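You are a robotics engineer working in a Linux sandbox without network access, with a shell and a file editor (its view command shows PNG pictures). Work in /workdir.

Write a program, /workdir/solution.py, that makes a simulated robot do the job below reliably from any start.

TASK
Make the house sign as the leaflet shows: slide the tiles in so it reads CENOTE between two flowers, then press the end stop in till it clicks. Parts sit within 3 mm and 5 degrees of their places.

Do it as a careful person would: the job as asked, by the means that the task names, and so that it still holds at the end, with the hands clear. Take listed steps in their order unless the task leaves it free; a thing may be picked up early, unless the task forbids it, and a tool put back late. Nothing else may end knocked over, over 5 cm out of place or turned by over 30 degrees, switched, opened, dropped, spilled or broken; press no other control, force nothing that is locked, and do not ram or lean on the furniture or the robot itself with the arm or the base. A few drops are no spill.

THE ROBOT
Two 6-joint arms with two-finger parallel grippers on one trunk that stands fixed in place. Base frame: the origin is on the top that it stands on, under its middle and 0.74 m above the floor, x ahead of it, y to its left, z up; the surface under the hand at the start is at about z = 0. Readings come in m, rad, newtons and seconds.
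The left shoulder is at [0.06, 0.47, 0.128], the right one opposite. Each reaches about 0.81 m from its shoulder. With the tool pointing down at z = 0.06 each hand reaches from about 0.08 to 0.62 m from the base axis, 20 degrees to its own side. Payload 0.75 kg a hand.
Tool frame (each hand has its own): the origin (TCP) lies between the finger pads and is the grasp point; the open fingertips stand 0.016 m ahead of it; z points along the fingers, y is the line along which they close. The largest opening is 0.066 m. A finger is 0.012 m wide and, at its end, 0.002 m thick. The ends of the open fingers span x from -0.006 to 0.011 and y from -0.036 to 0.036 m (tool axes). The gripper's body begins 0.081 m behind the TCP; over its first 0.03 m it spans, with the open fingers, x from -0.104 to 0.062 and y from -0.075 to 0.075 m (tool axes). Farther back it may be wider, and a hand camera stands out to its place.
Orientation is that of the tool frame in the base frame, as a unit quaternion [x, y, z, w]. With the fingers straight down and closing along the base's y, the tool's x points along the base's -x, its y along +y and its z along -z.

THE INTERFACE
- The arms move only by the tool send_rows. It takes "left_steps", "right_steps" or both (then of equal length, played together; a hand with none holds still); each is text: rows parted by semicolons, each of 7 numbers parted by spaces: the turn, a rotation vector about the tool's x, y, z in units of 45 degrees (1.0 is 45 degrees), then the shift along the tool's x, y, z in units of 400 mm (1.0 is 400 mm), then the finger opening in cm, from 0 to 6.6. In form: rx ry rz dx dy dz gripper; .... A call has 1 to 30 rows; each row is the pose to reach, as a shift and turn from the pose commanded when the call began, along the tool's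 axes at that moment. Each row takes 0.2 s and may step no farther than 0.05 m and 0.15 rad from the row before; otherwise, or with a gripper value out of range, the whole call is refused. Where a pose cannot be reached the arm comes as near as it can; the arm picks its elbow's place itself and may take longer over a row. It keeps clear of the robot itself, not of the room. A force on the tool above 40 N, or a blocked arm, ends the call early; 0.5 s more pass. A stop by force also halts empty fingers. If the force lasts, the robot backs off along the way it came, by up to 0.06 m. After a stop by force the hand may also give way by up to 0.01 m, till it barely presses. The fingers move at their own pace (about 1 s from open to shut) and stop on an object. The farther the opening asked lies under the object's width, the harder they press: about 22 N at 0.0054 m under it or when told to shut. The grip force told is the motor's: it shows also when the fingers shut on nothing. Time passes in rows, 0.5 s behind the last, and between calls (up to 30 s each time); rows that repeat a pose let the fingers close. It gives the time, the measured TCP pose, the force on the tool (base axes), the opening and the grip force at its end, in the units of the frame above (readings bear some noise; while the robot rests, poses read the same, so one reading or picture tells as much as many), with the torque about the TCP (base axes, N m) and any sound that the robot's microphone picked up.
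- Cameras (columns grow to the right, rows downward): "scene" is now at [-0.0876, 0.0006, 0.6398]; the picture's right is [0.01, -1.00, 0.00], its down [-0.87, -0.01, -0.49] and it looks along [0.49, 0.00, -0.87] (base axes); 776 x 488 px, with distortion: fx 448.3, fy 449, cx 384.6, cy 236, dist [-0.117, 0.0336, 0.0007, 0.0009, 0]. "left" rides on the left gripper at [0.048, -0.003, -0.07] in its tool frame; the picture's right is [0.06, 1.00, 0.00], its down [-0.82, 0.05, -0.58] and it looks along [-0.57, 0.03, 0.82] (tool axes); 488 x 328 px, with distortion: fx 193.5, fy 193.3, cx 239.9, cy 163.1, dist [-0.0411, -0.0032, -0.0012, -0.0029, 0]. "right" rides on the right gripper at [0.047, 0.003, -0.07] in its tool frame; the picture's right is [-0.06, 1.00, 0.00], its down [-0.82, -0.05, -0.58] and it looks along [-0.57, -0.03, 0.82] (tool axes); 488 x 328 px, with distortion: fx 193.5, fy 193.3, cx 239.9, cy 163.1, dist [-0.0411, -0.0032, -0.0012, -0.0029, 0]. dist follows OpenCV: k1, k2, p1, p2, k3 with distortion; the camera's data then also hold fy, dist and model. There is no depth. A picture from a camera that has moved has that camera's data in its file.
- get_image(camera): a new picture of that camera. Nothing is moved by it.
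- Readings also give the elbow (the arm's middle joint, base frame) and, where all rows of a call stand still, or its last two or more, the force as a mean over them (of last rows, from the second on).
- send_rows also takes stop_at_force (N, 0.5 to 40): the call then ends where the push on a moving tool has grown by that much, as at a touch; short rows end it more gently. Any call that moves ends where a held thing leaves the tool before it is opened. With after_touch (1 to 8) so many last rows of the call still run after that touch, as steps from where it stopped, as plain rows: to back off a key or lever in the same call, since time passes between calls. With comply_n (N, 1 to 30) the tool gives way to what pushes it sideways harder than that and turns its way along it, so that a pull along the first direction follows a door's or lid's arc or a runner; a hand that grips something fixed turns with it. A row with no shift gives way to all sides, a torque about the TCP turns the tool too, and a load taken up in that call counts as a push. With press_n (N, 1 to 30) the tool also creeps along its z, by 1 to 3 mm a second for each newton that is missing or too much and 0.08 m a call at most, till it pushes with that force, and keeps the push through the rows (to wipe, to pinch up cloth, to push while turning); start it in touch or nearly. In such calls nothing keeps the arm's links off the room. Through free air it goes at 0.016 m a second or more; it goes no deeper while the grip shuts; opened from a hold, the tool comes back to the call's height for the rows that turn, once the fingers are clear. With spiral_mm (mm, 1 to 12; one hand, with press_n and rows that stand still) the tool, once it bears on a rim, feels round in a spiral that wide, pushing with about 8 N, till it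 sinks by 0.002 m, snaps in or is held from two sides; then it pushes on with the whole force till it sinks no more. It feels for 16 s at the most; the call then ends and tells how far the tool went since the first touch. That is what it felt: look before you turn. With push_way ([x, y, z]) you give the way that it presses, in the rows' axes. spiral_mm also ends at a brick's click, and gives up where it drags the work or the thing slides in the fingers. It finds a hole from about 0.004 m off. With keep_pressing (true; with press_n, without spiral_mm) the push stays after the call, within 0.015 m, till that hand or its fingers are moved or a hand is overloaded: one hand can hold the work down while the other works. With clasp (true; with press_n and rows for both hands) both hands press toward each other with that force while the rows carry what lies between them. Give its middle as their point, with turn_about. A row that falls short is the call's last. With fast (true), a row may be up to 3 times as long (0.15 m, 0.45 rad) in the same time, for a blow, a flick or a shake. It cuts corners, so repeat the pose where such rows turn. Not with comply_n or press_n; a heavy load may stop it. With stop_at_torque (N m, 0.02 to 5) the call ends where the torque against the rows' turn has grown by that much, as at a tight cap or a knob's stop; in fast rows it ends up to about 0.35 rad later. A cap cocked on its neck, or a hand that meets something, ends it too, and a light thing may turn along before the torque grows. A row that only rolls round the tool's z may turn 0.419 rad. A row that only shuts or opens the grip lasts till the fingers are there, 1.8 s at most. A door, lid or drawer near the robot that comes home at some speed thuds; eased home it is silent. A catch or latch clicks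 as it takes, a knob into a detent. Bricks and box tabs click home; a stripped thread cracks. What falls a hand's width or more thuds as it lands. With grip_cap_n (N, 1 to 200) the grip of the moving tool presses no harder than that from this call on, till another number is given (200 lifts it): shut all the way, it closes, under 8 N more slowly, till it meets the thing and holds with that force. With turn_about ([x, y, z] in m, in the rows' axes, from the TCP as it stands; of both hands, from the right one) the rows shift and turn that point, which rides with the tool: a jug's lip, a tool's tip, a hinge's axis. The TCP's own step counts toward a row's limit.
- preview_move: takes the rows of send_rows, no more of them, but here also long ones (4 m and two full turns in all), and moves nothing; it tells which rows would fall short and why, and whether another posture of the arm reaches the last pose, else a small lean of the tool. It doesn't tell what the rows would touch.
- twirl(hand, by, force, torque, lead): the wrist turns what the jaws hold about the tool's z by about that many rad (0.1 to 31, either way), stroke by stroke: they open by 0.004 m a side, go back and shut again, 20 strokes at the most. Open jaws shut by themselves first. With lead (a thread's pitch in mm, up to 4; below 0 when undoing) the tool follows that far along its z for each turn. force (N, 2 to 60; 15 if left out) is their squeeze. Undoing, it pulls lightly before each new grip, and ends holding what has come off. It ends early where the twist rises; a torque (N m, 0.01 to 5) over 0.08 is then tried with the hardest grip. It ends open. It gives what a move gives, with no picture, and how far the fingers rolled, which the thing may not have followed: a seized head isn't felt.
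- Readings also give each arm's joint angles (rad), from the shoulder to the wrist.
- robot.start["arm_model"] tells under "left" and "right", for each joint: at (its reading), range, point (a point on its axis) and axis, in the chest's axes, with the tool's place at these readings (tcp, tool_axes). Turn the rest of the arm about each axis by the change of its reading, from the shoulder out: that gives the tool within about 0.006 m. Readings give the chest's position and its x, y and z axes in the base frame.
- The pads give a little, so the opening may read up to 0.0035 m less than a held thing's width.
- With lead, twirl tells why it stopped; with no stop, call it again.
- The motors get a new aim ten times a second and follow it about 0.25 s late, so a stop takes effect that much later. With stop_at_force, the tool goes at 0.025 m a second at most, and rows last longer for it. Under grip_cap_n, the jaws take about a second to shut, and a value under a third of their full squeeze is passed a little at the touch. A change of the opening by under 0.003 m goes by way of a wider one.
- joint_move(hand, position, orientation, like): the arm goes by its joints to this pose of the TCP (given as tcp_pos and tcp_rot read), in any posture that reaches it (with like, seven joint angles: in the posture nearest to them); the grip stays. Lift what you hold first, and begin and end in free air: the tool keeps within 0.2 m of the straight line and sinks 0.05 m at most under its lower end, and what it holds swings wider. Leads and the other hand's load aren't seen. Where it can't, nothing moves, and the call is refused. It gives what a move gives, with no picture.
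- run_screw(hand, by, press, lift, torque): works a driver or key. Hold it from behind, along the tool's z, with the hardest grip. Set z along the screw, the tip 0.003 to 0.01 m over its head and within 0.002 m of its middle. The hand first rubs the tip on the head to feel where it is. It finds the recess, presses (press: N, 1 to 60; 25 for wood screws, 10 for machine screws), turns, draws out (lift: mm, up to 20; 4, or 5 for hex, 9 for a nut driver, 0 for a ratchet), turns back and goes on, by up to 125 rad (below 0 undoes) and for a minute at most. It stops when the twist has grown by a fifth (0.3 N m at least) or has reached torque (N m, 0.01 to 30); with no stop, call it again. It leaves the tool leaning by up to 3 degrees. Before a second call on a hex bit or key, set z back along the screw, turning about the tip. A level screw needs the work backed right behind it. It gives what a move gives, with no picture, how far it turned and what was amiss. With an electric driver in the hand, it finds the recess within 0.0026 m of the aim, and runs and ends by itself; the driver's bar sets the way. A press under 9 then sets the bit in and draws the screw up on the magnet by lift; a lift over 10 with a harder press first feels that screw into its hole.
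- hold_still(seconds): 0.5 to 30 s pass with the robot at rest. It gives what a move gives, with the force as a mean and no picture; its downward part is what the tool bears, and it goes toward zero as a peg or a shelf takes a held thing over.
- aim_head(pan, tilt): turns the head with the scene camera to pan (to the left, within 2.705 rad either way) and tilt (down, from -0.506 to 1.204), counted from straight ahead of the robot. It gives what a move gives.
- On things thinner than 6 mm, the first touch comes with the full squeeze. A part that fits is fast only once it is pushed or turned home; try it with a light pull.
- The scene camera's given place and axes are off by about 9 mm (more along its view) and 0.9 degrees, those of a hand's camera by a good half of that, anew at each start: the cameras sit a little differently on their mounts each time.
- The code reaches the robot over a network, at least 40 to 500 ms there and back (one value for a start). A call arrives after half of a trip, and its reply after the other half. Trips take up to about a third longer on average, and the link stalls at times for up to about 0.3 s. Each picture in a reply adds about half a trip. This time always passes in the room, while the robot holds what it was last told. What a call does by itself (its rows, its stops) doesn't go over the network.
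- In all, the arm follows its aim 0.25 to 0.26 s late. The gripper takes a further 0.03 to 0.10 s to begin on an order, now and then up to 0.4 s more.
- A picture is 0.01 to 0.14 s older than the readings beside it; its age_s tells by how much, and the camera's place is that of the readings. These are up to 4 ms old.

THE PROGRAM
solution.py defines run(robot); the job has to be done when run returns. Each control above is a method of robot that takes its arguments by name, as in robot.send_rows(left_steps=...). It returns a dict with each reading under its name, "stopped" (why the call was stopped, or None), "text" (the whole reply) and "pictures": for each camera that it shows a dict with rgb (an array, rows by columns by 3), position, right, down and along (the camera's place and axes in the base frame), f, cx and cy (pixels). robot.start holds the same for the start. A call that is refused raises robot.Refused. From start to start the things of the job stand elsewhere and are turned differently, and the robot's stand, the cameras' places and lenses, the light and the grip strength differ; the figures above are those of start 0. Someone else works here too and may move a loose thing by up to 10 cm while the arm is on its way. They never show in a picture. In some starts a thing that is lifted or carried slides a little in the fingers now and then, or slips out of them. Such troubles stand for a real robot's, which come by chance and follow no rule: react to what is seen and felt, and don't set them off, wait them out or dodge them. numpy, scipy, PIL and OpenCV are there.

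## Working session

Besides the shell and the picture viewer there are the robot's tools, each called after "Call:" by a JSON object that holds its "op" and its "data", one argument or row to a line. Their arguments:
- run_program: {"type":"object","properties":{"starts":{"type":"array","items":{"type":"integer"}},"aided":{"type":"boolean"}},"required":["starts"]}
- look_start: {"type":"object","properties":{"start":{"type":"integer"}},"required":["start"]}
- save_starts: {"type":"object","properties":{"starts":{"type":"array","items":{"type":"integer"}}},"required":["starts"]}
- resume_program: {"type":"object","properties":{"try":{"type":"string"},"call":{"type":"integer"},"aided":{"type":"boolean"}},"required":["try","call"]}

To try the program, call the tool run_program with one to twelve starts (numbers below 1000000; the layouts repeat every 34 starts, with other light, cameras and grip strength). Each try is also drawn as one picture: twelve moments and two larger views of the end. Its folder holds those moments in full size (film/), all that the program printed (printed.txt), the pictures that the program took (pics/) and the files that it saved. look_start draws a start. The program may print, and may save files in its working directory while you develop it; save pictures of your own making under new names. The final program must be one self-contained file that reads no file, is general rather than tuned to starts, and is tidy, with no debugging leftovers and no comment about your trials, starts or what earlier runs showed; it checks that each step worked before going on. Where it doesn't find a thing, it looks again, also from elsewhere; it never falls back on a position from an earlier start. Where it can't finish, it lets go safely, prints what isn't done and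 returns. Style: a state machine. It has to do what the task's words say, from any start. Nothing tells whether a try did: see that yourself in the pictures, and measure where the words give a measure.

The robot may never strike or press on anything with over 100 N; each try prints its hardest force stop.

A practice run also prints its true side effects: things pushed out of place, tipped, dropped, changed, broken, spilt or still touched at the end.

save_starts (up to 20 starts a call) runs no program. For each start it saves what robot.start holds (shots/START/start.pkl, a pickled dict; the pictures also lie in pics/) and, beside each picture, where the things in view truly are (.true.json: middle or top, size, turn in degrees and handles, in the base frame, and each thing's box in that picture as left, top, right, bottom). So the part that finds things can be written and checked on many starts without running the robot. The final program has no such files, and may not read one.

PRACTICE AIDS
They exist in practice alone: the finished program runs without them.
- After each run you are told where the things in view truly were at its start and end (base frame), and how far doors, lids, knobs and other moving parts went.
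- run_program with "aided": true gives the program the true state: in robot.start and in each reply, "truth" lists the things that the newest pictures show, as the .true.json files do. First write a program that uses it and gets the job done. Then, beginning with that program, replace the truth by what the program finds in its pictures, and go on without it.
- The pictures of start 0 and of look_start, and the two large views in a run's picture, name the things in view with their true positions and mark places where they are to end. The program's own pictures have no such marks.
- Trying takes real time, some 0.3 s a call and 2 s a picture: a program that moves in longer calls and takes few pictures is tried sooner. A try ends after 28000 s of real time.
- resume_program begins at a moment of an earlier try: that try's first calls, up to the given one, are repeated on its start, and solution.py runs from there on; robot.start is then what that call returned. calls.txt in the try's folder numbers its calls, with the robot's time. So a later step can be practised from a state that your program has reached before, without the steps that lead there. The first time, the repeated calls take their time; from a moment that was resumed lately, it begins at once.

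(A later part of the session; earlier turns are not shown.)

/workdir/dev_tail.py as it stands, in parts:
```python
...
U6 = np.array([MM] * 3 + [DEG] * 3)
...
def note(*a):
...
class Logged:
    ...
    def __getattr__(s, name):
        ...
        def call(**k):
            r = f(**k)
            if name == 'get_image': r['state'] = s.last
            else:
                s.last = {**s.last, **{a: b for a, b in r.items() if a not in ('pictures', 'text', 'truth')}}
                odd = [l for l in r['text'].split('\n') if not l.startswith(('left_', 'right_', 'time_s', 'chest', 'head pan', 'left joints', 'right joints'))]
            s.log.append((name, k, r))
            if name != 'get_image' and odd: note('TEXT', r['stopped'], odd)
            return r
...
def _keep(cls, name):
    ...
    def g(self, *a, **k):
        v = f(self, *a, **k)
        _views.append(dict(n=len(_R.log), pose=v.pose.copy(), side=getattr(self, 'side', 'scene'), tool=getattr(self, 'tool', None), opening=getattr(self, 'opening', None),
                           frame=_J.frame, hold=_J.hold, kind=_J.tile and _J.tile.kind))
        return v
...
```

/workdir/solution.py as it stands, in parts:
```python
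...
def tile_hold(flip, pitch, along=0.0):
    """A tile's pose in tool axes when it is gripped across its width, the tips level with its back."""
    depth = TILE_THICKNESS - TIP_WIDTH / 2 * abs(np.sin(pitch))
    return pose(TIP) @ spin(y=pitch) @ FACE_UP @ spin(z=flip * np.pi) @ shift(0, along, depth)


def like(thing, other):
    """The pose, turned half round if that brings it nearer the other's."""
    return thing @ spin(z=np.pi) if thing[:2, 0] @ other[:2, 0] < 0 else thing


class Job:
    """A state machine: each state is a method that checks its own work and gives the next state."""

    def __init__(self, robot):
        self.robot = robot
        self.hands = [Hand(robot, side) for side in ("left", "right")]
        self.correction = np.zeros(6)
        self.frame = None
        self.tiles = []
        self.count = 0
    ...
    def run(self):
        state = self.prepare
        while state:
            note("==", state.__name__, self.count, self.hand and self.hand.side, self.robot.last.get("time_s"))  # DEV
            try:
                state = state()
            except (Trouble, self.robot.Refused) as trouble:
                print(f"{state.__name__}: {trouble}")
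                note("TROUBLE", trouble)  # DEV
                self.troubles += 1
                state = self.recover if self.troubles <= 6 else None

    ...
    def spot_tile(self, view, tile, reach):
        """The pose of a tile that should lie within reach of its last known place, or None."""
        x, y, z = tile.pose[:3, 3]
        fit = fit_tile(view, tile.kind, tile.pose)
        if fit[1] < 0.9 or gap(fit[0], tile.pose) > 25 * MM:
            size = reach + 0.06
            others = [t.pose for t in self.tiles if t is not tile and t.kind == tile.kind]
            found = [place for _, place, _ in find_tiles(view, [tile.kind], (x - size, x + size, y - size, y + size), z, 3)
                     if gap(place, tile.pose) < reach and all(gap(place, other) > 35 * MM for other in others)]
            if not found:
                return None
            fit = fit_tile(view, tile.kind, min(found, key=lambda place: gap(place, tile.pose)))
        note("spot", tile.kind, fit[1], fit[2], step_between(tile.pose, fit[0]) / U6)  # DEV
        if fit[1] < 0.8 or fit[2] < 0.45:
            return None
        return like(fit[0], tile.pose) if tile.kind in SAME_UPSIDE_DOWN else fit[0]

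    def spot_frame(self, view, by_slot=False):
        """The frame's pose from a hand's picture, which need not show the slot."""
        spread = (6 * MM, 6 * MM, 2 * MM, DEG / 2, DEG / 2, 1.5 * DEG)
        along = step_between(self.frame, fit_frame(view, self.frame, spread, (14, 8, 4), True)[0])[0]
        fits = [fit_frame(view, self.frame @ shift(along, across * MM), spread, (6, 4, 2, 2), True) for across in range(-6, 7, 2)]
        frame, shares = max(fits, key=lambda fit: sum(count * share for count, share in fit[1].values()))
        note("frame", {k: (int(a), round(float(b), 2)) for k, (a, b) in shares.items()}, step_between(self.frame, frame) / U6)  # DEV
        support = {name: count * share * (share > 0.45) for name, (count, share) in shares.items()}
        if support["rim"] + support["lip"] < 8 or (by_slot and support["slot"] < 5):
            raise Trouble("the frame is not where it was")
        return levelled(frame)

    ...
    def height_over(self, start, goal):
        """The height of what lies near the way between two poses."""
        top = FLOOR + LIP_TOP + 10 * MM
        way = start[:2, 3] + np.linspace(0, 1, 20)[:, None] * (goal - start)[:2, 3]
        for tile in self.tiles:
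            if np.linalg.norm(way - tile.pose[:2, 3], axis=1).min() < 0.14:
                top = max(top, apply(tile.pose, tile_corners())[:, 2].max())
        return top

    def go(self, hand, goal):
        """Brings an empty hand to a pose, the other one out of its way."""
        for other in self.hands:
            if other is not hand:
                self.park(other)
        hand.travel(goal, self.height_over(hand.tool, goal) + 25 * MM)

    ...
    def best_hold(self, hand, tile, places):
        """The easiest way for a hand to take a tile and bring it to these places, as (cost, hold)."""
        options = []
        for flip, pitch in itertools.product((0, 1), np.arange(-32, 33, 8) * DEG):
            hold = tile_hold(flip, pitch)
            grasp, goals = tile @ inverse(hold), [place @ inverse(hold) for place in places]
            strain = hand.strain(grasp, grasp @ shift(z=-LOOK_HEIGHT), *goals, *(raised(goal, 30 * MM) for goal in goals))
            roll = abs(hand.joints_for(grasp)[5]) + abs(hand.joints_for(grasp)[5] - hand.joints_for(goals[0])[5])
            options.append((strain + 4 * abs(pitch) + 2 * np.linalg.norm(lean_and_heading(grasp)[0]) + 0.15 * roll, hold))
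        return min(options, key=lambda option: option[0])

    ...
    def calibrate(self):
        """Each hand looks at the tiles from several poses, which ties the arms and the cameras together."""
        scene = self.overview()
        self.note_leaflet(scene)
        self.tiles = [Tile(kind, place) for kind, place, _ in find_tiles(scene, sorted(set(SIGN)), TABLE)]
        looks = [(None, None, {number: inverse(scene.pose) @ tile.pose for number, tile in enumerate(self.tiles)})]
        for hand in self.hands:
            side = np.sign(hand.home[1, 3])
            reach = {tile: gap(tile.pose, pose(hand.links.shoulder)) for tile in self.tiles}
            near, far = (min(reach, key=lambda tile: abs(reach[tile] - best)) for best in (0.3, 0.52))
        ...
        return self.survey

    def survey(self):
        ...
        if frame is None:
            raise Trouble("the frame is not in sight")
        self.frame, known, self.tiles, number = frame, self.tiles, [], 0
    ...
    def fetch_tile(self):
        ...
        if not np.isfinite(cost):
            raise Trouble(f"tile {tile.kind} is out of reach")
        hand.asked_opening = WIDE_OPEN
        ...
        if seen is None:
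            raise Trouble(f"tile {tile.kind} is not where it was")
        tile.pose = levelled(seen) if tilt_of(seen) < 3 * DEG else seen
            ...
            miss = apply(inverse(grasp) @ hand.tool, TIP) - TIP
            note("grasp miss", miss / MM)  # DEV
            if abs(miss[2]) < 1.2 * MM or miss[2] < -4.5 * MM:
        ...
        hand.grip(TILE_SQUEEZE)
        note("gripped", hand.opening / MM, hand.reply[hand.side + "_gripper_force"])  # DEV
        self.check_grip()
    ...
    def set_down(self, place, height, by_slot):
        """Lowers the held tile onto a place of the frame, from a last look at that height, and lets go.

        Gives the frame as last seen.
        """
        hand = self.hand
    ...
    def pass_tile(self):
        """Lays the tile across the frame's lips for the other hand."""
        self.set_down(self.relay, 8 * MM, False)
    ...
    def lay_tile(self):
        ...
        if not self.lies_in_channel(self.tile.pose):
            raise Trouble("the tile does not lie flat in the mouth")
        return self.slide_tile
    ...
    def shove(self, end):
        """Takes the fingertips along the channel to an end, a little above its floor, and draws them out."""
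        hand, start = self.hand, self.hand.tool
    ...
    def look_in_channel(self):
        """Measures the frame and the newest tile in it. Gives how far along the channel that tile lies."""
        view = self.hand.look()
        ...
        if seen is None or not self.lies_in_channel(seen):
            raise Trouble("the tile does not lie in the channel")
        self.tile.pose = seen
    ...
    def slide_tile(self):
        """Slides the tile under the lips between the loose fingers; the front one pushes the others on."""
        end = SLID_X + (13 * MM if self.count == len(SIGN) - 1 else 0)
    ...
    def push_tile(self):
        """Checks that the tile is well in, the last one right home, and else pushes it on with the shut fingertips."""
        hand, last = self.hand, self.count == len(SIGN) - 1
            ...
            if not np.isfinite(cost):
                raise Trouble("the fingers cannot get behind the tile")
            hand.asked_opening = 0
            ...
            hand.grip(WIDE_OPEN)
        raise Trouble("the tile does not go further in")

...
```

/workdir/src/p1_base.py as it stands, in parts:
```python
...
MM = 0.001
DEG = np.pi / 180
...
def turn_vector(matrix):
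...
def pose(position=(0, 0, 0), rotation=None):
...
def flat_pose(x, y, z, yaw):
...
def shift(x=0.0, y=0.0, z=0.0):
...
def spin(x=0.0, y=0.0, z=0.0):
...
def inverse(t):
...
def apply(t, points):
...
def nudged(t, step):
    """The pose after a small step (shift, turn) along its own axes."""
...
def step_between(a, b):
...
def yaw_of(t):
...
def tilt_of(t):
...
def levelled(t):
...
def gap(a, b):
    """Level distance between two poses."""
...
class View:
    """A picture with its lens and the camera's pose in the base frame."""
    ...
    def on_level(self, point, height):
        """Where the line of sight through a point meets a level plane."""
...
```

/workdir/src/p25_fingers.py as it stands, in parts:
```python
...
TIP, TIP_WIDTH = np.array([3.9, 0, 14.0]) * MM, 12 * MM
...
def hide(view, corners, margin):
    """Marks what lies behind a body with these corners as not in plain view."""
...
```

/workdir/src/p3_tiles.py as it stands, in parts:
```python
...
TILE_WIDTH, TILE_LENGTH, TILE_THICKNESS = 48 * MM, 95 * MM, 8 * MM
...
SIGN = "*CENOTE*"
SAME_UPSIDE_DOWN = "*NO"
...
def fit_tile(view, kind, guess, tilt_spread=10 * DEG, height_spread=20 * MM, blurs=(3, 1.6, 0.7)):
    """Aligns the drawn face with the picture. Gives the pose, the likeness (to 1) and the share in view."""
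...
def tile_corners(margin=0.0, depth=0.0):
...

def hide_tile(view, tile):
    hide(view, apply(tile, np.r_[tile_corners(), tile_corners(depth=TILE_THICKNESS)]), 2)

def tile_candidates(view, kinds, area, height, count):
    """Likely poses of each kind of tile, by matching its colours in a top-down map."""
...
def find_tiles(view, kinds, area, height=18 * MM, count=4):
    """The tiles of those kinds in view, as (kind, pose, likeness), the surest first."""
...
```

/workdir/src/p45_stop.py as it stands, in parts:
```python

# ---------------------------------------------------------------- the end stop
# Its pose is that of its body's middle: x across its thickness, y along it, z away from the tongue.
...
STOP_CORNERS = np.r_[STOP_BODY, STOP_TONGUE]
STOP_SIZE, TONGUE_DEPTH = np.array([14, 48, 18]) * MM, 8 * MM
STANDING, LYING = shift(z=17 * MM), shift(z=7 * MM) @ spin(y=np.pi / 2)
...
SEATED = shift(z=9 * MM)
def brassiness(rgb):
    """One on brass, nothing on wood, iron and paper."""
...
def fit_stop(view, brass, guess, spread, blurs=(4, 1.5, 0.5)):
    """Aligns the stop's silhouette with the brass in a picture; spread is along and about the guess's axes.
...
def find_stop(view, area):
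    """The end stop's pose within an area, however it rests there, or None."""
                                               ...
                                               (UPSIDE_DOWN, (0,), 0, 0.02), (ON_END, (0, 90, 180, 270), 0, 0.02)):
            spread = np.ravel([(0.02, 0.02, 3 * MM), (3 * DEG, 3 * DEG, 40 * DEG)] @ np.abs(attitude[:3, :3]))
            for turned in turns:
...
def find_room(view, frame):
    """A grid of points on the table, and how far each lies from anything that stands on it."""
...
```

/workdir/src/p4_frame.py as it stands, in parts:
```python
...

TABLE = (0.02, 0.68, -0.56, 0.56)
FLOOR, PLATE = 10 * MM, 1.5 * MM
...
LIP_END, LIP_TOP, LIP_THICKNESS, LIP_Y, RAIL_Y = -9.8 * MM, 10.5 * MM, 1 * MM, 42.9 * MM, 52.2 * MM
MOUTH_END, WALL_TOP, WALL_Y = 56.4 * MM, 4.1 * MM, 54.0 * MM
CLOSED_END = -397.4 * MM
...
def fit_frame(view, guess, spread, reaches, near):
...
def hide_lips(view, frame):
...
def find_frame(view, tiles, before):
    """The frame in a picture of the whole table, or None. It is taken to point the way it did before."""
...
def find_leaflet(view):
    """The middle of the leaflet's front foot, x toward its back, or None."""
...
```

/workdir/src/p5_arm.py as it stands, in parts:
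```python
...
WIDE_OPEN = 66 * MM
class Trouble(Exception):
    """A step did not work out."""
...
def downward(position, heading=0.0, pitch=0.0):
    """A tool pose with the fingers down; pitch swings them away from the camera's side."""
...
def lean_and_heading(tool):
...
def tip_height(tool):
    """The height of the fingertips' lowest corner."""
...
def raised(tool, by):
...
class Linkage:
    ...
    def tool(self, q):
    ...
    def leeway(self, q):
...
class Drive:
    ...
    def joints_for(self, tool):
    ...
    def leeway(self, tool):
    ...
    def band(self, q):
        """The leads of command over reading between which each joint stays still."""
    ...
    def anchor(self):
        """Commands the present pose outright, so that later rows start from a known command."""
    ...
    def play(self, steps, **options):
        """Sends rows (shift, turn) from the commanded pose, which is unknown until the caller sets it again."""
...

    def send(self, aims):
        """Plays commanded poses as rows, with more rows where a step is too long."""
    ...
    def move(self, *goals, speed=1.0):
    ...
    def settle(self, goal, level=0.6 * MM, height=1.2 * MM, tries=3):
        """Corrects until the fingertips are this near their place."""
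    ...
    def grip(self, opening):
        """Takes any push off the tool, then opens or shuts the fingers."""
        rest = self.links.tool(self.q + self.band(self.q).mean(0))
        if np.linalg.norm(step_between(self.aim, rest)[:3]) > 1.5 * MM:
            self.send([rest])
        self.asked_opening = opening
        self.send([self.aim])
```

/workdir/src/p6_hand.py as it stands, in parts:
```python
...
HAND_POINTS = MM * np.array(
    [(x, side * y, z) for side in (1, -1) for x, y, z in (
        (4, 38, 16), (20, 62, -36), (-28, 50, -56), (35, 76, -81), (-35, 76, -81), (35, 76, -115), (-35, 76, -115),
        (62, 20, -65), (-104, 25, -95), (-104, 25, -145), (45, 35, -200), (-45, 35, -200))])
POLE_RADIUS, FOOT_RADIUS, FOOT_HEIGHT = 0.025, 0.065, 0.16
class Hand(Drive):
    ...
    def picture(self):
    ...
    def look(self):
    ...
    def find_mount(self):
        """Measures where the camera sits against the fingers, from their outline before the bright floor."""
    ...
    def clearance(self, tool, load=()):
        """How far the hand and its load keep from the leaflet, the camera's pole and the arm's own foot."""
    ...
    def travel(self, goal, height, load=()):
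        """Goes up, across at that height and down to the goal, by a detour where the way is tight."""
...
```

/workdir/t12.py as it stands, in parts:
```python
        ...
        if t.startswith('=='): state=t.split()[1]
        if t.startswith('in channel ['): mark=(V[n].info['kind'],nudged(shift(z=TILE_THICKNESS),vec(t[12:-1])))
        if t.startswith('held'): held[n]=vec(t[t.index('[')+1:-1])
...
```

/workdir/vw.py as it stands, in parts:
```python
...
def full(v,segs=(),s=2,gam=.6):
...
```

```bash
cd /workdir && export OMP_NUM_THREADS=1 && cp -r src src_bak_011 && sed -i 's/(0.02, 0.02, 3 \* MM), (3 \* DEG, 3 \* DEG, 40 \* DEG)/(0.02, 0.02, 3 * MM), (DEG, DEG, 40 * DEG)/' src/p45_stop.py && cat > src/p8_job.py <<'EOF'


# ---------------------------------------------------------------- the job

FACE_UP = pose(rotation=np.array([[0, -1, 0], [-1, 0, 0], [0, 0, -1.0]]))
SQUEEZE, PLAY, LOOSE_PLAY = 10 * MM, 9 * MM, 5 * MM
LAY_X, SLID_X, HOME_X = 42 * MM, -31 * MM, -33 * MM
LOOK_HEIGHT = 45 * MM
MOST_TROUBLES, MOST_REGRIPS = 8, 10
STOP = "end stop"


@dataclass(eq=False)
class Part:
    kind: str
    pose: np.ndarray

    def corners(self):
        return STOP_CORNERS if self.kind == STOP else np.r_[tile_corners(), tile_corners(depth=TILE_THICKNESS)]

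    def width(self, hold):
        return np.abs(hold[1, :3]).round() @ STOP_SIZE if self.kind == STOP else TILE_WIDTH


def tile_hold(flip, pitch):
    """A tile's pose in tool axes when it is gripped across its width, the tips level with its back."""
    depth = TILE_THICKNESS - TIP_WIDTH / 2 * abs(np.sin(pitch))
    return pose(TIP) @ spin(y=pitch) @ FACE_UP @ spin(z=flip * np.pi) @ shift(z=depth)


def stop_hold(quarter, pitch):
    """The stop's pose in tool axes when it is gripped across its thickness (even quarters) or its length."""
    return pose(TIP) @ shift(z=-1 * MM) @ spin(y=pitch) @ FACE_UP @ spin(z=quarter * np.pi / 2)


def like(thing, other):
    """The pose, turned half round if that brings it nearer the other's."""
    return thing @ spin(z=np.pi) if thing[:3, 1] @ other[:3, 1] < 0 else thing


def around(place, reach):
    x, y = place[:2, 3]
    return x - reach, x + reach, y - reach, y + reach


class Job:
    """A state machine: each state is a method that checks its own work and gives the next state."""

    def __init__(self, robot):
        self.robot = robot
        self.hands = [Hand(robot, side) for side in ("left", "right")]
        self.pan = None
        self.correction = None    # of the scene camera's given pose
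        self.frame = None
        self.room = None          # points on the table and how free they are
        self.loose = []           # parts that lie about
        self.count = 0            # tiles that are in the frame
        self.newest = None        # the last of those, with its pose in the frame's axes
        self.hand = self.part = self.hold = self.goal = None
        self.holding = self.clicked = False
        self.troubles = self.regrips = 0

    def run(self):
        state = self.prepare
        while state:
            note("==", state.__name__, self.count, self.hand and self.hand.side, self.robot.last.get("time_s"))  # DEV
            try:
                state = state()
            except Exception as trouble:
                print(f"{state.__name__}: {trouble}")
                note("TROUBLE", trouble if isinstance(trouble, Trouble) else traceback.format_exc())  # DEV
                self.troubles += 1
                state = self.recover if self.troubles <= MOST_TROUBLES + 3 else self.report

    # -- seeing

    def overview(self, pan=0.0):
        if pan != self.pan:
            self.robot.aim_head(pan=pan, tilt=1.05)
            self.pan = pan
        view = View(self.robot.get_image(camera="scene")["pictures"]["scene"])
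        if self.correction is not None:
            view.pose = nudged(view.pose, self.correction)
        return view

    def other_views(self):
        """Views of the table with the head turned aside, then from each hand."""
        for pan in (-0.5, 0.5):
            yield self.overview(pan)
        for hand in self.hands[::-1]:
            for x, y in ((0.2, 0.48), (0.36, 0.48), (0.34, 0.16), (0.2, 0.16)):
                self.go(hand, downward((x, y * np.sign(hand.home[1, 3]), 0.2), 0, -15 * DEG))
                yield hand.look()

    def note_leaflet(self, view):
        leaflet = find_leaflet(view)
        for hand in self.hands:
            hand.leaflet = hand.leaflet if leaflet is None else leaflet

    def loose_tiles(self, view, found):
        """Those of the tiles found in a view that do not belong to the sign as far as it has got."""
        tiles, number = [], 0
        for kind, place, _ in sorted(found, key=lambda fit: (inverse(self.frame) @ fit[1])[0, 3]):
            if kind in SAME_UPSIDE_DOWN:
                before = [part.pose for part in self.loose if part.kind == kind and gap(part.pose, place) < 0.12]
                place = like(place, min(before, key=lambda other: gap(other, place), default=spin(z=-np.pi / 2)))
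            x, y, _ = apply(inverse(self.frame), view.on_level(place[:3, 3], self.frame[2, 3] + TILE_THICKNESS))
            on_lips = any(gap(part.pose, place) < 0.02 and part.pose[2, 3] > FLOOR + LIP_TOP + 3 * MM for part in self.loose)
            in_line = CLOSED_END < x < LIP_END and abs(y) < 6 * MM and abs((inverse(self.frame) @ place)[1, 0]) < 0.08
            note("in line", kind, x / MM, y / MM, in_line, on_lips)  # DEV
            if in_line and not on_lips and kind in SIGN[number:self.count]:
                number = SIGN.index(kind, number) + 1
            else:
                tiles.append(Part(kind, place))
        return tiles

    def spot_tile(self, view, tile, reach):
        """The pose of a tile that should lie within reach of its last known place, or None."""
        fit = fit_tile(view, tile.kind, tile.pose)
        if fit[1] < 0.9 or gap(fit[0], tile.pose) > 25 * MM:
            others = [part.pose for part in self.loose if part is not tile and part.kind == tile.kind]
            found = [place for _, place, _ in find_tiles(view, [tile.kind], around(tile.pose, reach + 0.06), tile.pose[2, 3], 3)
                     if gap(place, tile.pose) < reach and all(gap(place, other) > 35 * MM for other in others)]
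            if not found:
                return None
            fit = fit_tile(view, tile.kind, min(found, key=lambda place: gap(place, tile.pose)))
        note("spot", tile.kind, fit[1], fit[2], step_between(tile.pose, fit[0]) / U6)  # DEV
        if fit[1] < 0.8 or fit[2] < 0.45:
            return None
        return like(fit[0], tile.pose) if tile.kind in SAME_UPSIDE_DOWN else fit[0]

    def spot_frame(self, view, landmark=None):
        """The frame's pose from a hand's picture. Where little of it shows, a tile in it leads to it."""
        if landmark:
            tile, likeness, _ = fit_tile(view, landmark.kind, self.frame @ landmark.pose, DEG / 2, 2 * MM)
            guess = levelled(tile) @ inverse(landmark.pose)
            note("landmark", likeness, step_between(self.frame, guess) / U6)  # DEV
            if likeness > 0.7 and gap(guess, self.frame) < 12 * MM:
                frame, shares = fit_frame(view, guess, [1 * MM] * 3 + [0.3 * DEG] * 3, (3, 2, 2), True)
                note("frame", {k: (int(a), round(float(b), 2)) for k, (a, b) in shares.items()}, step_between(guess, frame) / U6)  # DEV
                return levelled(frame)
        spread = (6 * MM, 6 * MM, 2 * MM, DEG / 2, DEG / 2, 1.5 * DEG)
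        along = step_between(self.frame, fit_frame(view, self.frame, spread, (14, 8, 4), True)[0])[0]
        fits = [fit_frame(view, self.frame @ shift(along, across * MM), spread, (6, 4, 2, 2), True) for across in range(-6, 7, 2)]
        frame, shares = max(fits, key=lambda fit: sum(count * share for count, share in fit[1].values()))
        note("frame", {k: (int(a), round(float(b), 2)) for k, (a, b) in shares.items()}, step_between(self.frame, frame) / U6)  # DEV
        if sum(count * share for count, share in (shares["rim"], shares["lip"]) if share > 0.45) < 8:
            raise Trouble("the frame is not where it was")
        return levelled(frame)

    def look_past_part(self):
        """Measures how the part sits between the fingers. Gives the view with the part hidden."""
        view, expected = self.hand.look(), self.hand.tool @ self.hold
        if self.part.kind == STOP:
            across = np.abs(self.hold[1, :3]) > 0.5
            spread = np.r_[np.where(across, 0.4 * MM, 4 * MM), np.where(across, 8 * DEG, 0.5 * DEG)]
            fits = [fit_stop(view, brassiness(view.rgb), expected, spread)]
        else:
            fits = (fit_tile(view, self.part.kind, expected @ shift(y=slid) @ spin(x=swung))
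                    for slid, swung in itertools.product((0, 12 * MM, -12 * MM), (0, 15 * DEG, -15 * DEG)))
        for place, likeness, _ in fits:
            note("held", likeness, step_between(expected, place) / U6)  # DEV
            if likeness > 0.8:
                self.hold = inverse(self.hand.tool) @ place
                hide(view, apply(place, self.part.corners()), 2)
                return view
        raise Trouble("the part is not between the fingers")

    def look_in_channel(self):
        """Measures the frame and the newest tile in it. Gives how far along the channel that tile lies."""
        view = self.hand.look()
        self.frame = self.spot_frame(view)
        hide_lips(view, self.frame)
        seen = self.spot_tile(view, self.part, 0.08)
        note("in channel", None if seen is None else step_between(self.in_channel(0), seen) / U6)  # DEV
        if seen is None or not self.lies_in_channel(seen):
            raise Trouble("the tile does not lie in the channel")
        self.part.pose = seen
        return apply(inverse(self.frame), seen[:3, 3])[0]

    def in_channel(self, x, lift=0.0):
        return self.frame @ shift(x, 0, TILE_THICKNESS + lift)

    def lies_in_channel(self, place):
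        x, y, z, roll, pitch, yaw = step_between(self.in_channel(0), place)
        return (HOME_X - 15 * MM < x < MOUTH_END and abs(y) < 3 * MM and abs(z) < 3 * MM
                and abs(roll) < 1.6 * DEG and abs(pitch) < 2.5 * DEG and abs(yaw) < 4 * DEG)

    # -- handling

    def height_over(self, start, goal):
        """The height of what lies near the way between two poses."""
        top = FLOOR + LIP_TOP + 10 * MM
        way = start[:2, 3] + np.linspace(0, 1, 20)[:, None] * (goal - start)[:2, 3]
        for part in self.loose:
            if np.linalg.norm(way - part.pose[:2, 3], axis=1).min() < 0.14:
                top = max(top, apply(part.pose, part.corners())[:, 2].max())
        return top

    def go(self, hand, goal):
        """Brings an empty hand to a pose, the other one out of its way."""
        for other in self.hands:
            if other is not hand:
                self.park(other)
        hand.travel(goal, self.height_over(hand.tool, goal) + 25 * MM)

    def park(self, hand):
        if np.linalg.norm(step_between(hand.tool, hand.home)) > 0.05:
            hand.travel(hand.home, 0.08)

    def take(self):
        """Comes down on the part with the planned hold and grips it."""
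        hand, width = self.hand, self.part.width(self.hold)
        grasp = self.part.pose @ inverse(self.hold)
        hand.asked_opening = width + PLAY
        hand.move(grasp @ shift(z=-25 * MM), grasp @ shift(z=0.5 * MM))
        for _ in range(3):
            miss = apply(inverse(grasp) @ hand.tool, TIP) - TIP
            note("grasp miss", miss / MM)  # DEV
            if abs(miss[2]) < 1.2 * MM or miss[2] < -4.5 * MM:
                break
            hand.move(grasp @ shift(z=1 * MM if miss[2] < 0 else 0))
        if miss[2] < -2.5 * MM:
            raise Trouble("the fingers do not get down beside the part")
        self.hold[:3, 3] = apply(inverse(hand.tool), self.part.pose[:3, 3]) * (1, 0, 1)
        hand.grip(width - SQUEEZE)
        note("gripped", hand.opening / MM, hand.reply[hand.side + "_gripper_force"])  # DEV
        self.check_grip()
        self.loose.remove(self.part)
        self.holding = True

    def has_grip(self):
        return -6 * MM < self.hand.opening - self.part.width(self.hold) < 3 * MM

    def check_grip(self):
        if not self.has_grip():
            raise Trouble("the fingers do not hold the part")

    def carry(self, place):
        """Carries the held part low over the table to a place."""
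        hand = self.hand
        goal, load = place @ inverse(self.hold), apply(self.hold, self.part.corners())
        hang = max(apply(tool, TIP)[2] - apply(tool, load)[:, 2].min() for tool in (hand.tool, goal))
        hand.travel(goal, self.height_over(hand.tool, goal) + hang + 12 * MM, [load])
        self.check_grip()

    def let_go(self, play=PLAY):
        self.hand.grip(self.part.width(self.hold) + play)
        self.holding = False
        self.part.pose = self.hand.tool @ self.hold
        self.loose.append(self.part)

    def set_down(self, place, height, landmark=None):
        """Lowers the held tile onto a place of the frame, from a last look at that height, and lets go.

        Gives the frame as last seen.
        """
        hand = self.hand
        self.carry(raised(self.frame @ place, 28 * MM))
        frame = self.spot_frame(self.look_past_part(), landmark)
        hand.move(raised(frame @ place, height) @ inverse(self.hold))
        first = frame  # DEV
        frame = levelled(fit_frame(self.look_past_part(), frame, [0.5 * MM] * 3 + [0.2 * DEG] * 3, (4, 2, 2), True)[0])
        note("refined", step_between(first, frame) / U6)  # DEV
        hand.settle(raised(frame @ place, height) @ inverse(self.hold), 0.5 * MM, 2 * MM)
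        note("above", step_between(frame @ place, hand.tool @ self.hold) / U6)  # DEV
        hand.move(raised(frame @ place, -2.5 * MM) @ inverse(self.hold), speed=0.5)
        note("down", step_between(frame @ place, hand.tool @ self.hold) / U6)  # DEV
        self.let_go(LOOSE_PLAY)
        self.look_past_part()
        self.part.pose = hand.tool @ self.hold
        note("laid", step_between(frame @ place, self.part.pose) / U6, "tip", apply(inverse(frame) @ hand.tool, TIP) / MM)  # DEV
        return frame

    def shove(self, end):
        """Takes the fingertips along the channel to an end, a little above its floor, and draws them out."""
        hand, start = self.hand, self.hand.tool
        x, y, _ = apply(inverse(self.frame) @ start, TIP)
        rise = self.part.pose[2, 3] - 5 * MM - tip_height(start)
        for share in np.linspace(0, 1, 2 + int(abs(end - x) / (28 * MM))):
            goal = pose(self.frame[:3, :3] @ (share * (end - x), -y, rise)) @ start
            hand.move(goal, speed=0.3)
            lag, _, height = (apply(hand.tool, TIP) - apply(goal, TIP)) @ self.frame[:3, :3]
            note("shove", share, lag / MM, height / MM, hand.reply[hand.side + "_force"])  # DEV
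            if lag > 7 * MM:
                break
            if share < 1:
                hand.settle(goal, np.inf, 1.2 * MM, 2)
        back = pose(self.frame[:3, 0] * 2 * MM) @ hand.tool
        hand.move(back, raised(back, 20 * MM), pose(self.frame[:3, 0] * 20 * MM) @ raised(back, 50 * MM))

    def press(self, rows, **options):
        """Pushes straight down from where the tool stands and listens for the click."""
        self.hand.play([np.zeros(6)] * rows, push_way=(-self.hand.tool[2, :3]).tolist(), **options)
        self.clicked |= "click" in self.hand.reply["text"].partition("heard")[2]
        note("pressed", options, apply(inverse(self.frame) @ self.hand.tool, TIP) / MM, self.hand.reply[self.hand.side + "_force"], self.clicked)  # DEV

    # -- planning

    def best_hold(self, hand, tile, places):
        """The easiest way for a hand to take a tile and bring it to these places, as (cost, hold)."""
        options = []
        for flip, pitch in itertools.product((0, 1), np.arange(-32, 33, 8) * DEG):
            hold = tile_hold(flip, pitch)
            grasp, goals = tile @ inverse(hold), [place @ inverse(hold) for place in places]
            strain = hand.strain(grasp, grasp @ shift(z=-LOOK_HEIGHT), *goals, *(raised(goal, 30 * MM) for goal in goals))
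            roll = abs(hand.joints_for(grasp)[5]) + abs(hand.joints_for(grasp)[5] - hand.joints_for(goals[0])[5])
            options.append((strain + 4 * abs(pitch) + 2 * np.linalg.norm(lean_and_heading(grasp)[0]) + 0.15 * roll, hold))
        return min(options, key=lambda option: option[0])

    def plan_tile(self, tile):
        """The easiest way to the mouth, as (cost, hold, hand, the place on the lips where the other hand takes over)."""
        mouth = [self.in_channel(LAY_X), self.in_channel(SLID_X)]
        options = [(*self.best_hold(hand, tile.pose, mouth), hand, None) for hand in self.hands]
        if min(option[0] for option in options) > 4:
            spots = sorted(np.arange(CLOSED_END + 0.04, -0.06, 0.04), key=lambda x: abs(self.in_channel(x)[1, 3]))[:4]
            for x, way, (giver, taker) in itertools.product(spots, (0, np.pi), (self.hands, self.hands[::-1])):
                relay = shift(x, 0, LIP_TOP + TILE_THICKNESS) @ spin(z=way)
                cost, hold = self.best_hold(giver, tile.pose, [self.frame @ relay])
                if np.isfinite(cost):
                    options.append((3 + cost + self.best_hold(taker, self.frame @ relay, mouth)[0], hold, giver, relay))
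        return min(options, key=lambda option: option[0])

    def stop_strain(self, hand, tool):
        """What it costs to have the hand at a pose with the stop, where it may lean far over toward the table."""
        lean = np.arccos(np.clip(-tool[2, 2], -1, 1))
        if lean > 53 * DEG or abs(tool[2, 1]) > 0.3:
            return np.inf
        points, room = self.room
        body = apply(tool, HAND_POINTS[HAND_POINTS[:, 2] < -0.05])
        cells = np.clip(np.round((body - points[0, 0])[:, :2] / (4 * MM)).astype(int), 0, np.array(room.shape) - 1)
        above = (body[:, 2] - (FLOOR + LIP_TOP) * (room[tuple(cells.T)] < 20 * MM)).min()
        if above < 4 * MM:
            return np.inf
        return (hand.strain(tool, tool @ shift(z=-LOOK_HEIGHT)) + 2 * lean + 200 * max(0, 20 * MM - above)
                + 0.1 * abs(hand.joints_for(tool)[5]))

    def plan_stop(self, stop):
        """The first leg of the easiest way into the slot, as (cost, hold, hand, a place on the table to grip it anew)."""
        points, room = self.room
        spots = [points.reshape(-1, 3)[np.argmax(np.minimum(room, 0.06) - 0.15 * np.linalg.norm((points - near)[..., :2] * weight, axis=2))]
                 for near, weight in (((0.3, 0, 0), (1, 3)), ((0.3, stop[1, 3], 0), (2, 0.5)))]
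        rests = [flat_pose(*spot[:2], 0, yaw) @ attitude
                 for spot, yaw, attitude in itertools.product(spots, np.arange(0, 360, 30) * DEG, (STANDING, LYING))]
        places = [stop, self.frame @ SEATED, self.frame @ SEATED @ spin(z=np.pi)] + rests
        grips = list(itertools.product(self.hands, range(4), np.arange(-180, 180, 10) * DEG))
        costs = np.array([[self.stop_strain(hand, place @ inverse(stop_hold(quarter, pitch))) for place in places]
                          for hand, quarter, pitch in grips])
        costs[[quarter % 2 == 1 or abs(pitch) > 35 * DEG for _, quarter, pitch in grips], 1:3] = np.inf
        ahead = np.r_[np.inf, 0, 0, np.full(len(rests), np.inf)]
        for _ in range(3):
            ahead[3:] = 4 + (costs + (costs + ahead).min(1)[:, None]).min(0)[3:]
        totals = costs[:, :1] + costs + ahead + [gap(stop, place) for place in places]
        grip, place = np.unravel_index(totals.argmin(), totals.shape)
        hand, quarter, pitch = grips[grip]
        note("plan stop", totals.min(), hand.side, quarter, pitch / DEG, place, step_between(np.eye(4), places[place]) / U6)  # DEV
        return totals.min(), stop_hold(quarter, pitch), hand, places[place] if place > 2 else None, places[place]

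    # -- states: getting ready

    def prepare(self):
        for hand in sorted(self.hands, key=lambda hand: -abs(hand.tool[1, 3])):
            hand.anchor()
            hand.find_mount()
            hand.move(hand.home)
        return self.calibrate

    def calibrate(self):
        """Each hand looks at the tiles from several poses, which ties the arms and the cameras together."""
        for pan in (0.0, -0.3, 0.3):
            scene = self.overview(pan)
            self.loose = [Part(kind, place) for kind, place, _ in find_tiles(scene, sorted(set(SIGN)), TABLE)]
            if len(self.loose) > 3:
                break
        else:
            raise Trouble("the tiles are not in sight")
        self.note_leaflet(scene)
        looks = [(None, None, {number: inverse(scene.pose) @ tile.pose for number, tile in enumerate(self.loose)})]
        for hand in self.hands:
            side = np.sign(hand.home[1, 3])
            reach = {tile: gap(tile.pose, pose(hand.links.shoulder)) for tile in self.loose}
            near, far = (min(reach, key=lambda tile: abs(reach[tile] - best)) for best in (0.3, 0.52))
            for tile, heading, pitch in ((far, 0, 10), (far, -80, 0), (near, -80, 0), (near, 10, -10)):
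                goal = downward((*tile.pose[:2, 3], 0.1), side * heading * DEG, pitch * DEG) @ shift(x=0.01)
                while (hand.clearance(goal) < 0.04 or hand.leeway(goal) < 0.15) and goal[0, 3] > 0.25:
                    goal = shift(-0.01) @ goal
                self.go(hand, goal)
                view = hand.look()
                seen = {number: self.spot_tile(view, other, 0.045) for number, other in enumerate(self.loose)
                        if gap(other.pose, goal) < 0.13}
                looks.append((hand, hand.q, {number: inverse(view.pose) @ place for number, place in seen.items() if place is not None}))
        offsets, self.correction, places = calibrate(scene.pose, [tile.pose for tile in self.loose], looks)
        note("offsets", [o / DEG for o in offsets.values()], self.correction / U6)  # DEV
        for hand in self.hands:
            hand.offsets = offsets[hand]
            hand.take(hand.reply)
        return self.survey

    def survey(self):
        """Finds everything anew."""
        for hand in self.hands:
            self.park(hand)
        for pan in (0.0, -0.3, 0.3):
            view = self.overview(pan)
            found = find_tiles(view, sorted(set(SIGN)), TABLE)
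            frame = find_frame(view, [place for _, place, _ in found], self.frame)
            if frame is not None:
                break
        else:
            raise Trouble("the frame is not in sight")
        self.note_leaflet(view)
        self.frame, self.room = frame, find_room(view, frame)
        self.loose = self.loose_tiles(view, found)
        stop = find_stop(view, TABLE)
        if stop is not None:
            self.loose.append(Part(STOP, stop))
        note("survey", self.count, step_between(np.eye(4), self.frame) / U6, *("\n%s %s" % (t.kind, step_between(np.eye(4), t.pose) / U6) for t in self.loose))  # DEV
        return self.choose

    def wanted(self):
        return SIGN[self.count] if self.count < len(SIGN) else STOP

    def choose(self):
        if not any(part.kind == self.wanted() for part in self.loose):
            return self.search
        return self.inspect_stop if self.wanted() == STOP else self.fetch_tile

    def search(self):
        """Looks for the next part from other places."""
        kind = self.wanted()
        for view in self.other_views():
            if kind == STOP:
                found = [Part(STOP, stop) for stop in [find_stop(view, WIDER_TABLE)] if stop is not None]
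            else:
                found = self.loose_tiles(view, find_tiles(view, [kind], WIDER_TABLE))
            if found:
                self.loose += found
                return self.choose
        raise Trouble(f"'{kind}' is not in sight")

    # -- states: the tiles

    def fetch_tile(self):
        plans = {part: self.plan_tile(part) for part in self.loose if part.kind == self.wanted()}
        self.part = tile = min(plans, key=lambda part: plans[part][0])
        cost, self.hold, self.hand, self.goal = plans[tile]
        hand = self.hand
        note("plan", tile.kind, cost, hand.side, turn_vector(self.hold @ inverse(tile_hold(0, 0))) / DEG, self.goal is not None)  # DEV
        if not np.isfinite(cost):
            raise Trouble(f"tile {tile.kind} is out of reach")
        hand.asked_opening = WIDE_OPEN
        self.go(hand, tile.pose @ inverse(self.hold) @ shift(z=-LOOK_HEIGHT))
        expected, seen = tile.pose, self.spot_tile(hand.look(), tile, 0.13)
        if seen is None:
            raise Trouble(f"tile {tile.kind} is not where it was")
        tile.pose = levelled(seen) if tilt_of(seen) < 3 * DEG else seen
        step = step_between(expected, tile.pose)
        if np.linalg.norm(step[:3]) > 15 * MM or np.linalg.norm(step[3:]) > 10 * DEG:
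            return self.fetch_tile
        if self.lies_in_channel(tile.pose):
            return self.push_tile
        self.take()
        return self.lay_tile if self.goal is None else self.pass_tile

    def pass_tile(self):
        """Lays the tile across the frame's lips for the other hand."""
        self.set_down(self.goal, 8 * MM)
        self.hand.grip(TILE_WIDTH + PLAY)
        return self.fetch_tile

    def lay_tile(self):
        self.frame = self.set_down(shift(LAY_X, 0, TILE_THICKNESS), 9 * MM, self.newest)
        if not self.lies_in_channel(self.part.pose):
            raise Trouble("the tile does not lie flat in the mouth")
        return self.slide_tile

    def slide_tile(self):
        """Slides the tile under the lips between the loose fingers; the front one pushes the others on."""
        end = SLID_X + (13 * MM if self.count == len(SIGN) - 1 else 0)
        self.shove(end - LOOSE_PLAY / 2)
        self.part.pose = self.in_channel(end)
        self.hand.asked_opening = WIDE_OPEN
        return self.push_tile

    def push_tile(self):
        """Checks that the tile is well in, the last one right home, and else pushes it on with the shut fingertips."""
        hand, last = self.hand, self.count == len(SIGN) - 1
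        for extra in np.array([3.5, 5, 7, 9]) * MM:
            x = self.look_in_channel()
            if x < (HOME_X + 1 * MM if last else SLID_X + 5 * MM):
                place = inverse(self.frame) @ self.part.pose
                self.newest = Part(self.part.kind, flat_pose(*place[:2, 3], TILE_THICKNESS, yaw_of(place)))
                self.loose.remove(self.part)
                self.count, self.troubles = self.count + 1, 0
                return self.survey if last else self.choose
            behind = self.in_channel(x + TILE_WIDTH / 2 + 13 * MM, 3 * MM)
            cost, hold = self.best_hold(hand, behind, [self.in_channel(-10 * MM)])
            if not np.isfinite(cost):
                raise Trouble("the fingers cannot get behind the tile")
            hand.asked_opening = 0
            self.go(hand, raised(behind, 20 * MM) @ inverse(hold))
            hand.grip(0)
            hand.move(behind @ inverse(hold), speed=0.5)
            self.shove((HOME_X - extra if last else SLID_X - 2 * MM) + TILE_WIDTH / 2 + 2.5 * MM)
            self.part.pose = self.in_channel(HOME_X)
            hand.grip(WIDE_OPEN)
        raise Trouble("the tile does not go further in")

    # -- states: the end stop

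    def look_for_stop(self):
        view = self.hand.look()
        stop = find_stop(view, around(self.part.pose, 0.15))
        if stop is None:
            raise Trouble("the end stop is not where it was")
        note("stop", step_between(np.eye(4), stop) / U6, stop[2, :3], (stop[:3, 3] - self.part.pose[:3, 3]) / MM)  # DEV
        self.part.pose = like(stop, self.part.pose)

    def hover(self, place, headings):
        """Brings the hand that gets there most easily over a place, open, to look at it."""
        poses = [(hand, downward(place[:3, 3], heading, pitch * DEG) @ shift(-TIP[0], 0, -TIP[2] - LOOK_HEIGHT))
                 for hand, heading, pitch in itertools.product(self.hands, headings, range(-30, 31, 10))]
        costs = [hand.strain(tool, tool @ shift(z=LOOK_HEIGHT)) + 4 * np.linalg.norm(lean_and_heading(tool)[0])
                 + 0.3 * np.linalg.norm(step_between(hand.tool, tool)) for hand, tool in poses]
        if not np.isfinite(min(costs)):
            raise Trouble("the end stop is out of reach")
        self.hand, tool = poses[np.argmin(costs)]
        self.hand.asked_opening = WIDE_OPEN
        self.go(self.hand, tool)

    def inspect_stop(self):
        """Sees from near how the stop rests."""
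        self.part = next(part for part in self.loose if part.kind == STOP)
        self.hover(flat_pose(*self.part.pose[:2, 3], 25 * MM, 0), np.arange(0, 360, 45) * DEG)
        self.look_for_stop()
        at_slot = gap(self.part.pose, self.frame) < 12 * MM and tilt_of(self.part.pose) < 20 * DEG
        return self.check_stop if at_slot else self.fetch_stop

    def fetch_stop(self):
        self.regrips += 1
        if self.regrips > MOST_REGRIPS + MOST_TROUBLES:
            raise Trouble("the end stop does not get to its slot")
        cost, self.hold, self.hand, rest, self.goal = self.plan_stop(self.part.pose)
        if not np.isfinite(cost):
            raise Trouble("the end stop cannot be brought to its slot")
        self.hand.asked_opening = WIDE_OPEN
        expected = self.part.pose
        self.go(self.hand, expected @ inverse(self.hold) @ shift(z=-LOOK_HEIGHT))
        self.look_for_stop()
        step = step_between(expected, self.part.pose)
        if np.linalg.norm(step[:3]) > 15 * MM or np.linalg.norm(step[3:]) > 10 * DEG:
            return self.fetch_stop
        self.take()
        return self.insert_stop if rest is None else self.rest_stop

    def rest_stop(self):
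        """Sets the stop on the table, turned, or where the other hand reaches it."""
        hand = self.hand
        self.carry(raised(self.goal, 15 * MM))
        self.look_past_part()
        hand.move(raised(self.goal, 5 * MM) @ inverse(self.hold))
        hand.move(raised(self.goal, -2.5 * MM) @ inverse(self.hold), speed=0.3)
        note("down", step_between(self.goal, hand.tool @ self.hold) / U6)  # DEV
        self.let_go(15 * MM)
        hand.move(hand.tool @ shift(z=-LOOK_HEIGHT), speed=0.5)
        hand.grip(WIDE_OPEN)
        self.look_for_stop()
        return self.fetch_stop

    def insert_stop(self):
        """Sets the tongue into the slot, feeling for it if need be, and lets go."""
        hand, seat = self.hand, like(self.frame, self.goal)
        seat = inverse(self.frame) @ seat @ SEATED
        self.carry(self.frame @ shift(16 * MM, 0, TONGUE_DEPTH + 12 * MM) @ seat)
        self.frame = self.spot_frame(self.look_past_part(), self.newest)
        above = self.frame @ shift(z=TONGUE_DEPTH + 4 * MM) @ seat
        hand.move(above @ inverse(self.hold))
        first = self.frame  # DEV
        self.frame = levelled(fit_frame(self.look_past_part(), self.frame, [0.5 * MM] * 3 + [0.2 * DEG] * 3, (4, 2, 2), True)[0])
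        note("refined", step_between(first, self.frame) / U6)  # DEV
        hand.settle(self.frame @ shift(z=TONGUE_DEPTH + 3 * MM) @ seat @ inverse(self.hold), 0.5 * MM, 1.5 * MM, 4)
        note("above", step_between(self.frame @ SEATED, like(hand.tool @ self.hold, self.frame)) / U6)  # DEV
        hand.move(self.frame @ shift(z=2 * MM) @ seat @ inverse(self.hold), speed=0.3)
        note("down", step_between(self.frame @ SEATED, like(hand.tool @ self.hold, self.frame)) / U6)  # DEV
        self.press(5, press_n=10, spiral_mm=4)
        note("after", step_between(self.frame @ SEATED, like(hand.tool @ self.hold, self.frame)) / U6)  # DEV
        self.let_go(14 * MM)
        hand.withdraw()
        return self.check_stop

    def check_stop(self):
        """Sees whether the stop stands in its slot."""
        self.hover(self.frame @ shift(z=12 * MM), yaw_of(self.frame) + np.array([90, -90]) * DEG)
        self.hand.grip(WIDE_OPEN)
        view = self.hand.look()
        spread = (5 * MM, 5 * MM, 4 * MM, DEG, DEG, 10 * DEG)
        stop, likeness, _ = fit_stop(view, brassiness(view.rgb), self.frame @ SEATED @ shift(z=3 * MM), spread)
        if likeness < 0.85:
            raise Trouble("the end stop does not stand at its slot")
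        hide(view, apply(stop, STOP_CORNERS), 2)
        self.frame, self.part.pose = self.spot_frame(view, self.newest), stop
        x, y, z, _, _, yaw = step_between(self.frame @ SEATED, stop)
        note("check", likeness, step_between(self.frame @ SEATED, stop) / U6)  # DEV
        if abs(x) > 2 * MM or abs(y) > 3 * MM or z > 6 * MM or abs(yaw) > 4 * DEG:
            self.clicked = False
            return self.fetch_stop
        return self.finish if self.clicked else self.press_stop

    def press_stop(self):
        """Presses on the stop's top with the shut fingertips till it clicks."""
        hand = self.hand
        top = pose(self.part.pose[:3, 3] + (0, 0, STOP_SIZE[2] / 2), hand.tool[:3, :3]) @ pose(-TIP)
        top = raised(top, apply(top, TIP)[2] - tip_height(top))
        hand.grip(0)
        hand.move(raised(top, 6 * MM))
        hand.settle(raised(top, 6 * MM), 1 * MM, 3 * MM)
        hand.move(raised(top, -2 * MM), speed=0.3)
        note("touch", apply(inverse(self.frame) @ hand.tool, TIP) / MM)  # DEV
        for force in (10, 18, 26, 30):
            self.press(10, press_n=force)
            if self.clicked or hand.reply["stopped"]:
                break
        hand.withdraw()
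        if not self.clicked:
            raise Trouble("the end stop has not clicked")
        return self.check_stop

    # -- states: trouble and the end

    def recover(self):
        """Frees the hands and puts down what they hold."""
        for hand in self.hands:
            if hand.aim is None:
                hand.withdraw()
        if self.holding and self.has_grip():
            if self.troubles <= MOST_TROUBLES + 1:
                self.carry(raised(self.part.pose, 6 * MM))
                self.hand.move(raised(self.part.pose, -1 * MM) @ inverse(self.hold), speed=0.5)
            self.let_go()
        self.holding = False
        for hand in self.hands:
            if hand.asked_opening < hand.opening + 2 * MM < WIDE_OPEN - PLAY:
                hand.grip(hand.opening + PLAY)
        if self.troubles > MOST_TROUBLES:
            return self.finish
        return self.prepare if self.correction is None else self.survey

    def finish(self):
        for hand in self.hands:
            self.park(hand)
        return self.report

    def report(self):
        if self.count < len(SIGN):
            print(f"Not done: the tiles {SIGN[self.count:]} and the end stop are not in the frame.")
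        elif not self.clicked:
            print("Not done: the tiles are in, but the end stop has not clicked home.")
        else:
            print("Done: the sign reads CENOTE between two flowers and the end stop has clicked home.")


def run(robot):
    Job(robot).run()
EOF
python - <<'EOF'
s=open('/workdir/src/p5_arm.py').read()
s=s.replace('''        """Takes any push off the tool, then opens or shuts the fingers."""
        rest = self.links.tool(self.q + self.band(self.q).mean(0))
''','''        """Takes any push off the tool, then opens or shuts the fingers."""
        if self.aim is None:
            self.asked_opening = opening
            return self.play([np.zeros(6)])
        rest = self.links.tool(self.q + self.band(self.q).mean(0))
''')
s=s.replace('''    def send(self, aims):''','''    def withdraw(self):
        """Lifts the tool into free air from a commanded pose that is not known."""
        self.play([np.r_[self.read[2, :3] * height, 0, 0, 0] for height in (0.01, 0.025, 0.045)])
        self.anchor()

    def send(self, aims):''')
open('/workdir/src/p5_arm.py','w').write(s)
s=open('/workdir/src/p4_frame.py').read()
s=s.replace("TABLE = (0.02, 0.68, -0.56, 0.56)","TABLE, WIDER_TABLE = (0.02, 0.68, -0.56, 0.56), (0.02, 0.68, -0.68, 0.68)")
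open('/workdir/src/p4_frame.py','w').write(s)
s=open('/workdir/src/p3_tiles.py').read()
a=s.index('def hide_tile'); b=s.index('def tile_candidates')
s=s[:a]+s[b:]
open('/workdir/src/p3_tiles.py','w').write(s)
s=open('/workdir/src/p6_hand.py').read()
s=s.replace("(62, 20, -65), (-104","(64, 21, -58), (-104")
open('/workdir/src/p6_hand.py','w').write(s)
s=open('/workdir/dev_tail.py').read()
s=s.replace("kind=_J.tile and _J.tile.kind","kind=_J.part and _J.part.kind, part=_J.part and _J.part.pose")
open('/workdir/dev_tail.py','w').write(s)
EOF
cat > dev_stop_only.py <<'EOF'
_cal = Job.calibrate
def _c(self):
    r = _cal(self); self.count = 8; return r
_c.__name__ = 'calibrate'
Job.calibrate = _c
Job.loose_tiles = lambda self, view, found: [Part(k, p) for k, p, _ in found]
EOF
cp dev_stop_only.py dev_extra.py; ./build.sh; cat t7.py
```

```text
from V import *
class R: Refused=KeyError
for s in range(34):
    r=R(); r.start=shot(s); J=Job(r); T=truth(s); t0=time.time()
    fr=[t for t in T if 'frame' in t['name']][0]; lf=[t for t in T if 'leaf' in t['name']][0]
    J.frame=flat_pose(*fr['centre'][:2],FLOOR,fr['yaw']*DEG)@shift(.1705,-.01)
    for h in J.hands: h.leaflet=flat_pose(*lf['centre'][:2],0,(lf['yaw']+90)*DEG)@shift(-.0965)
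    out=[]
    for k,t in zip(SIGN,[t for t in T if 'tile' in t['name']]):
        c,hold,h,rel=J.plan_tile(Tile(k,flat_pose(*(np.array(t['centre'])+[0,0,.004]),t['yaw']*DEG)))
        out.append('%s%s%s%3.0f %4.1f'%(k,h.side[0],' ' if rel is None else 'R',np.arccos(-hold[2,2])/DEG,c))
    print(s,' | '.join(out),'%.1fs'%(time.time()-t0))
```

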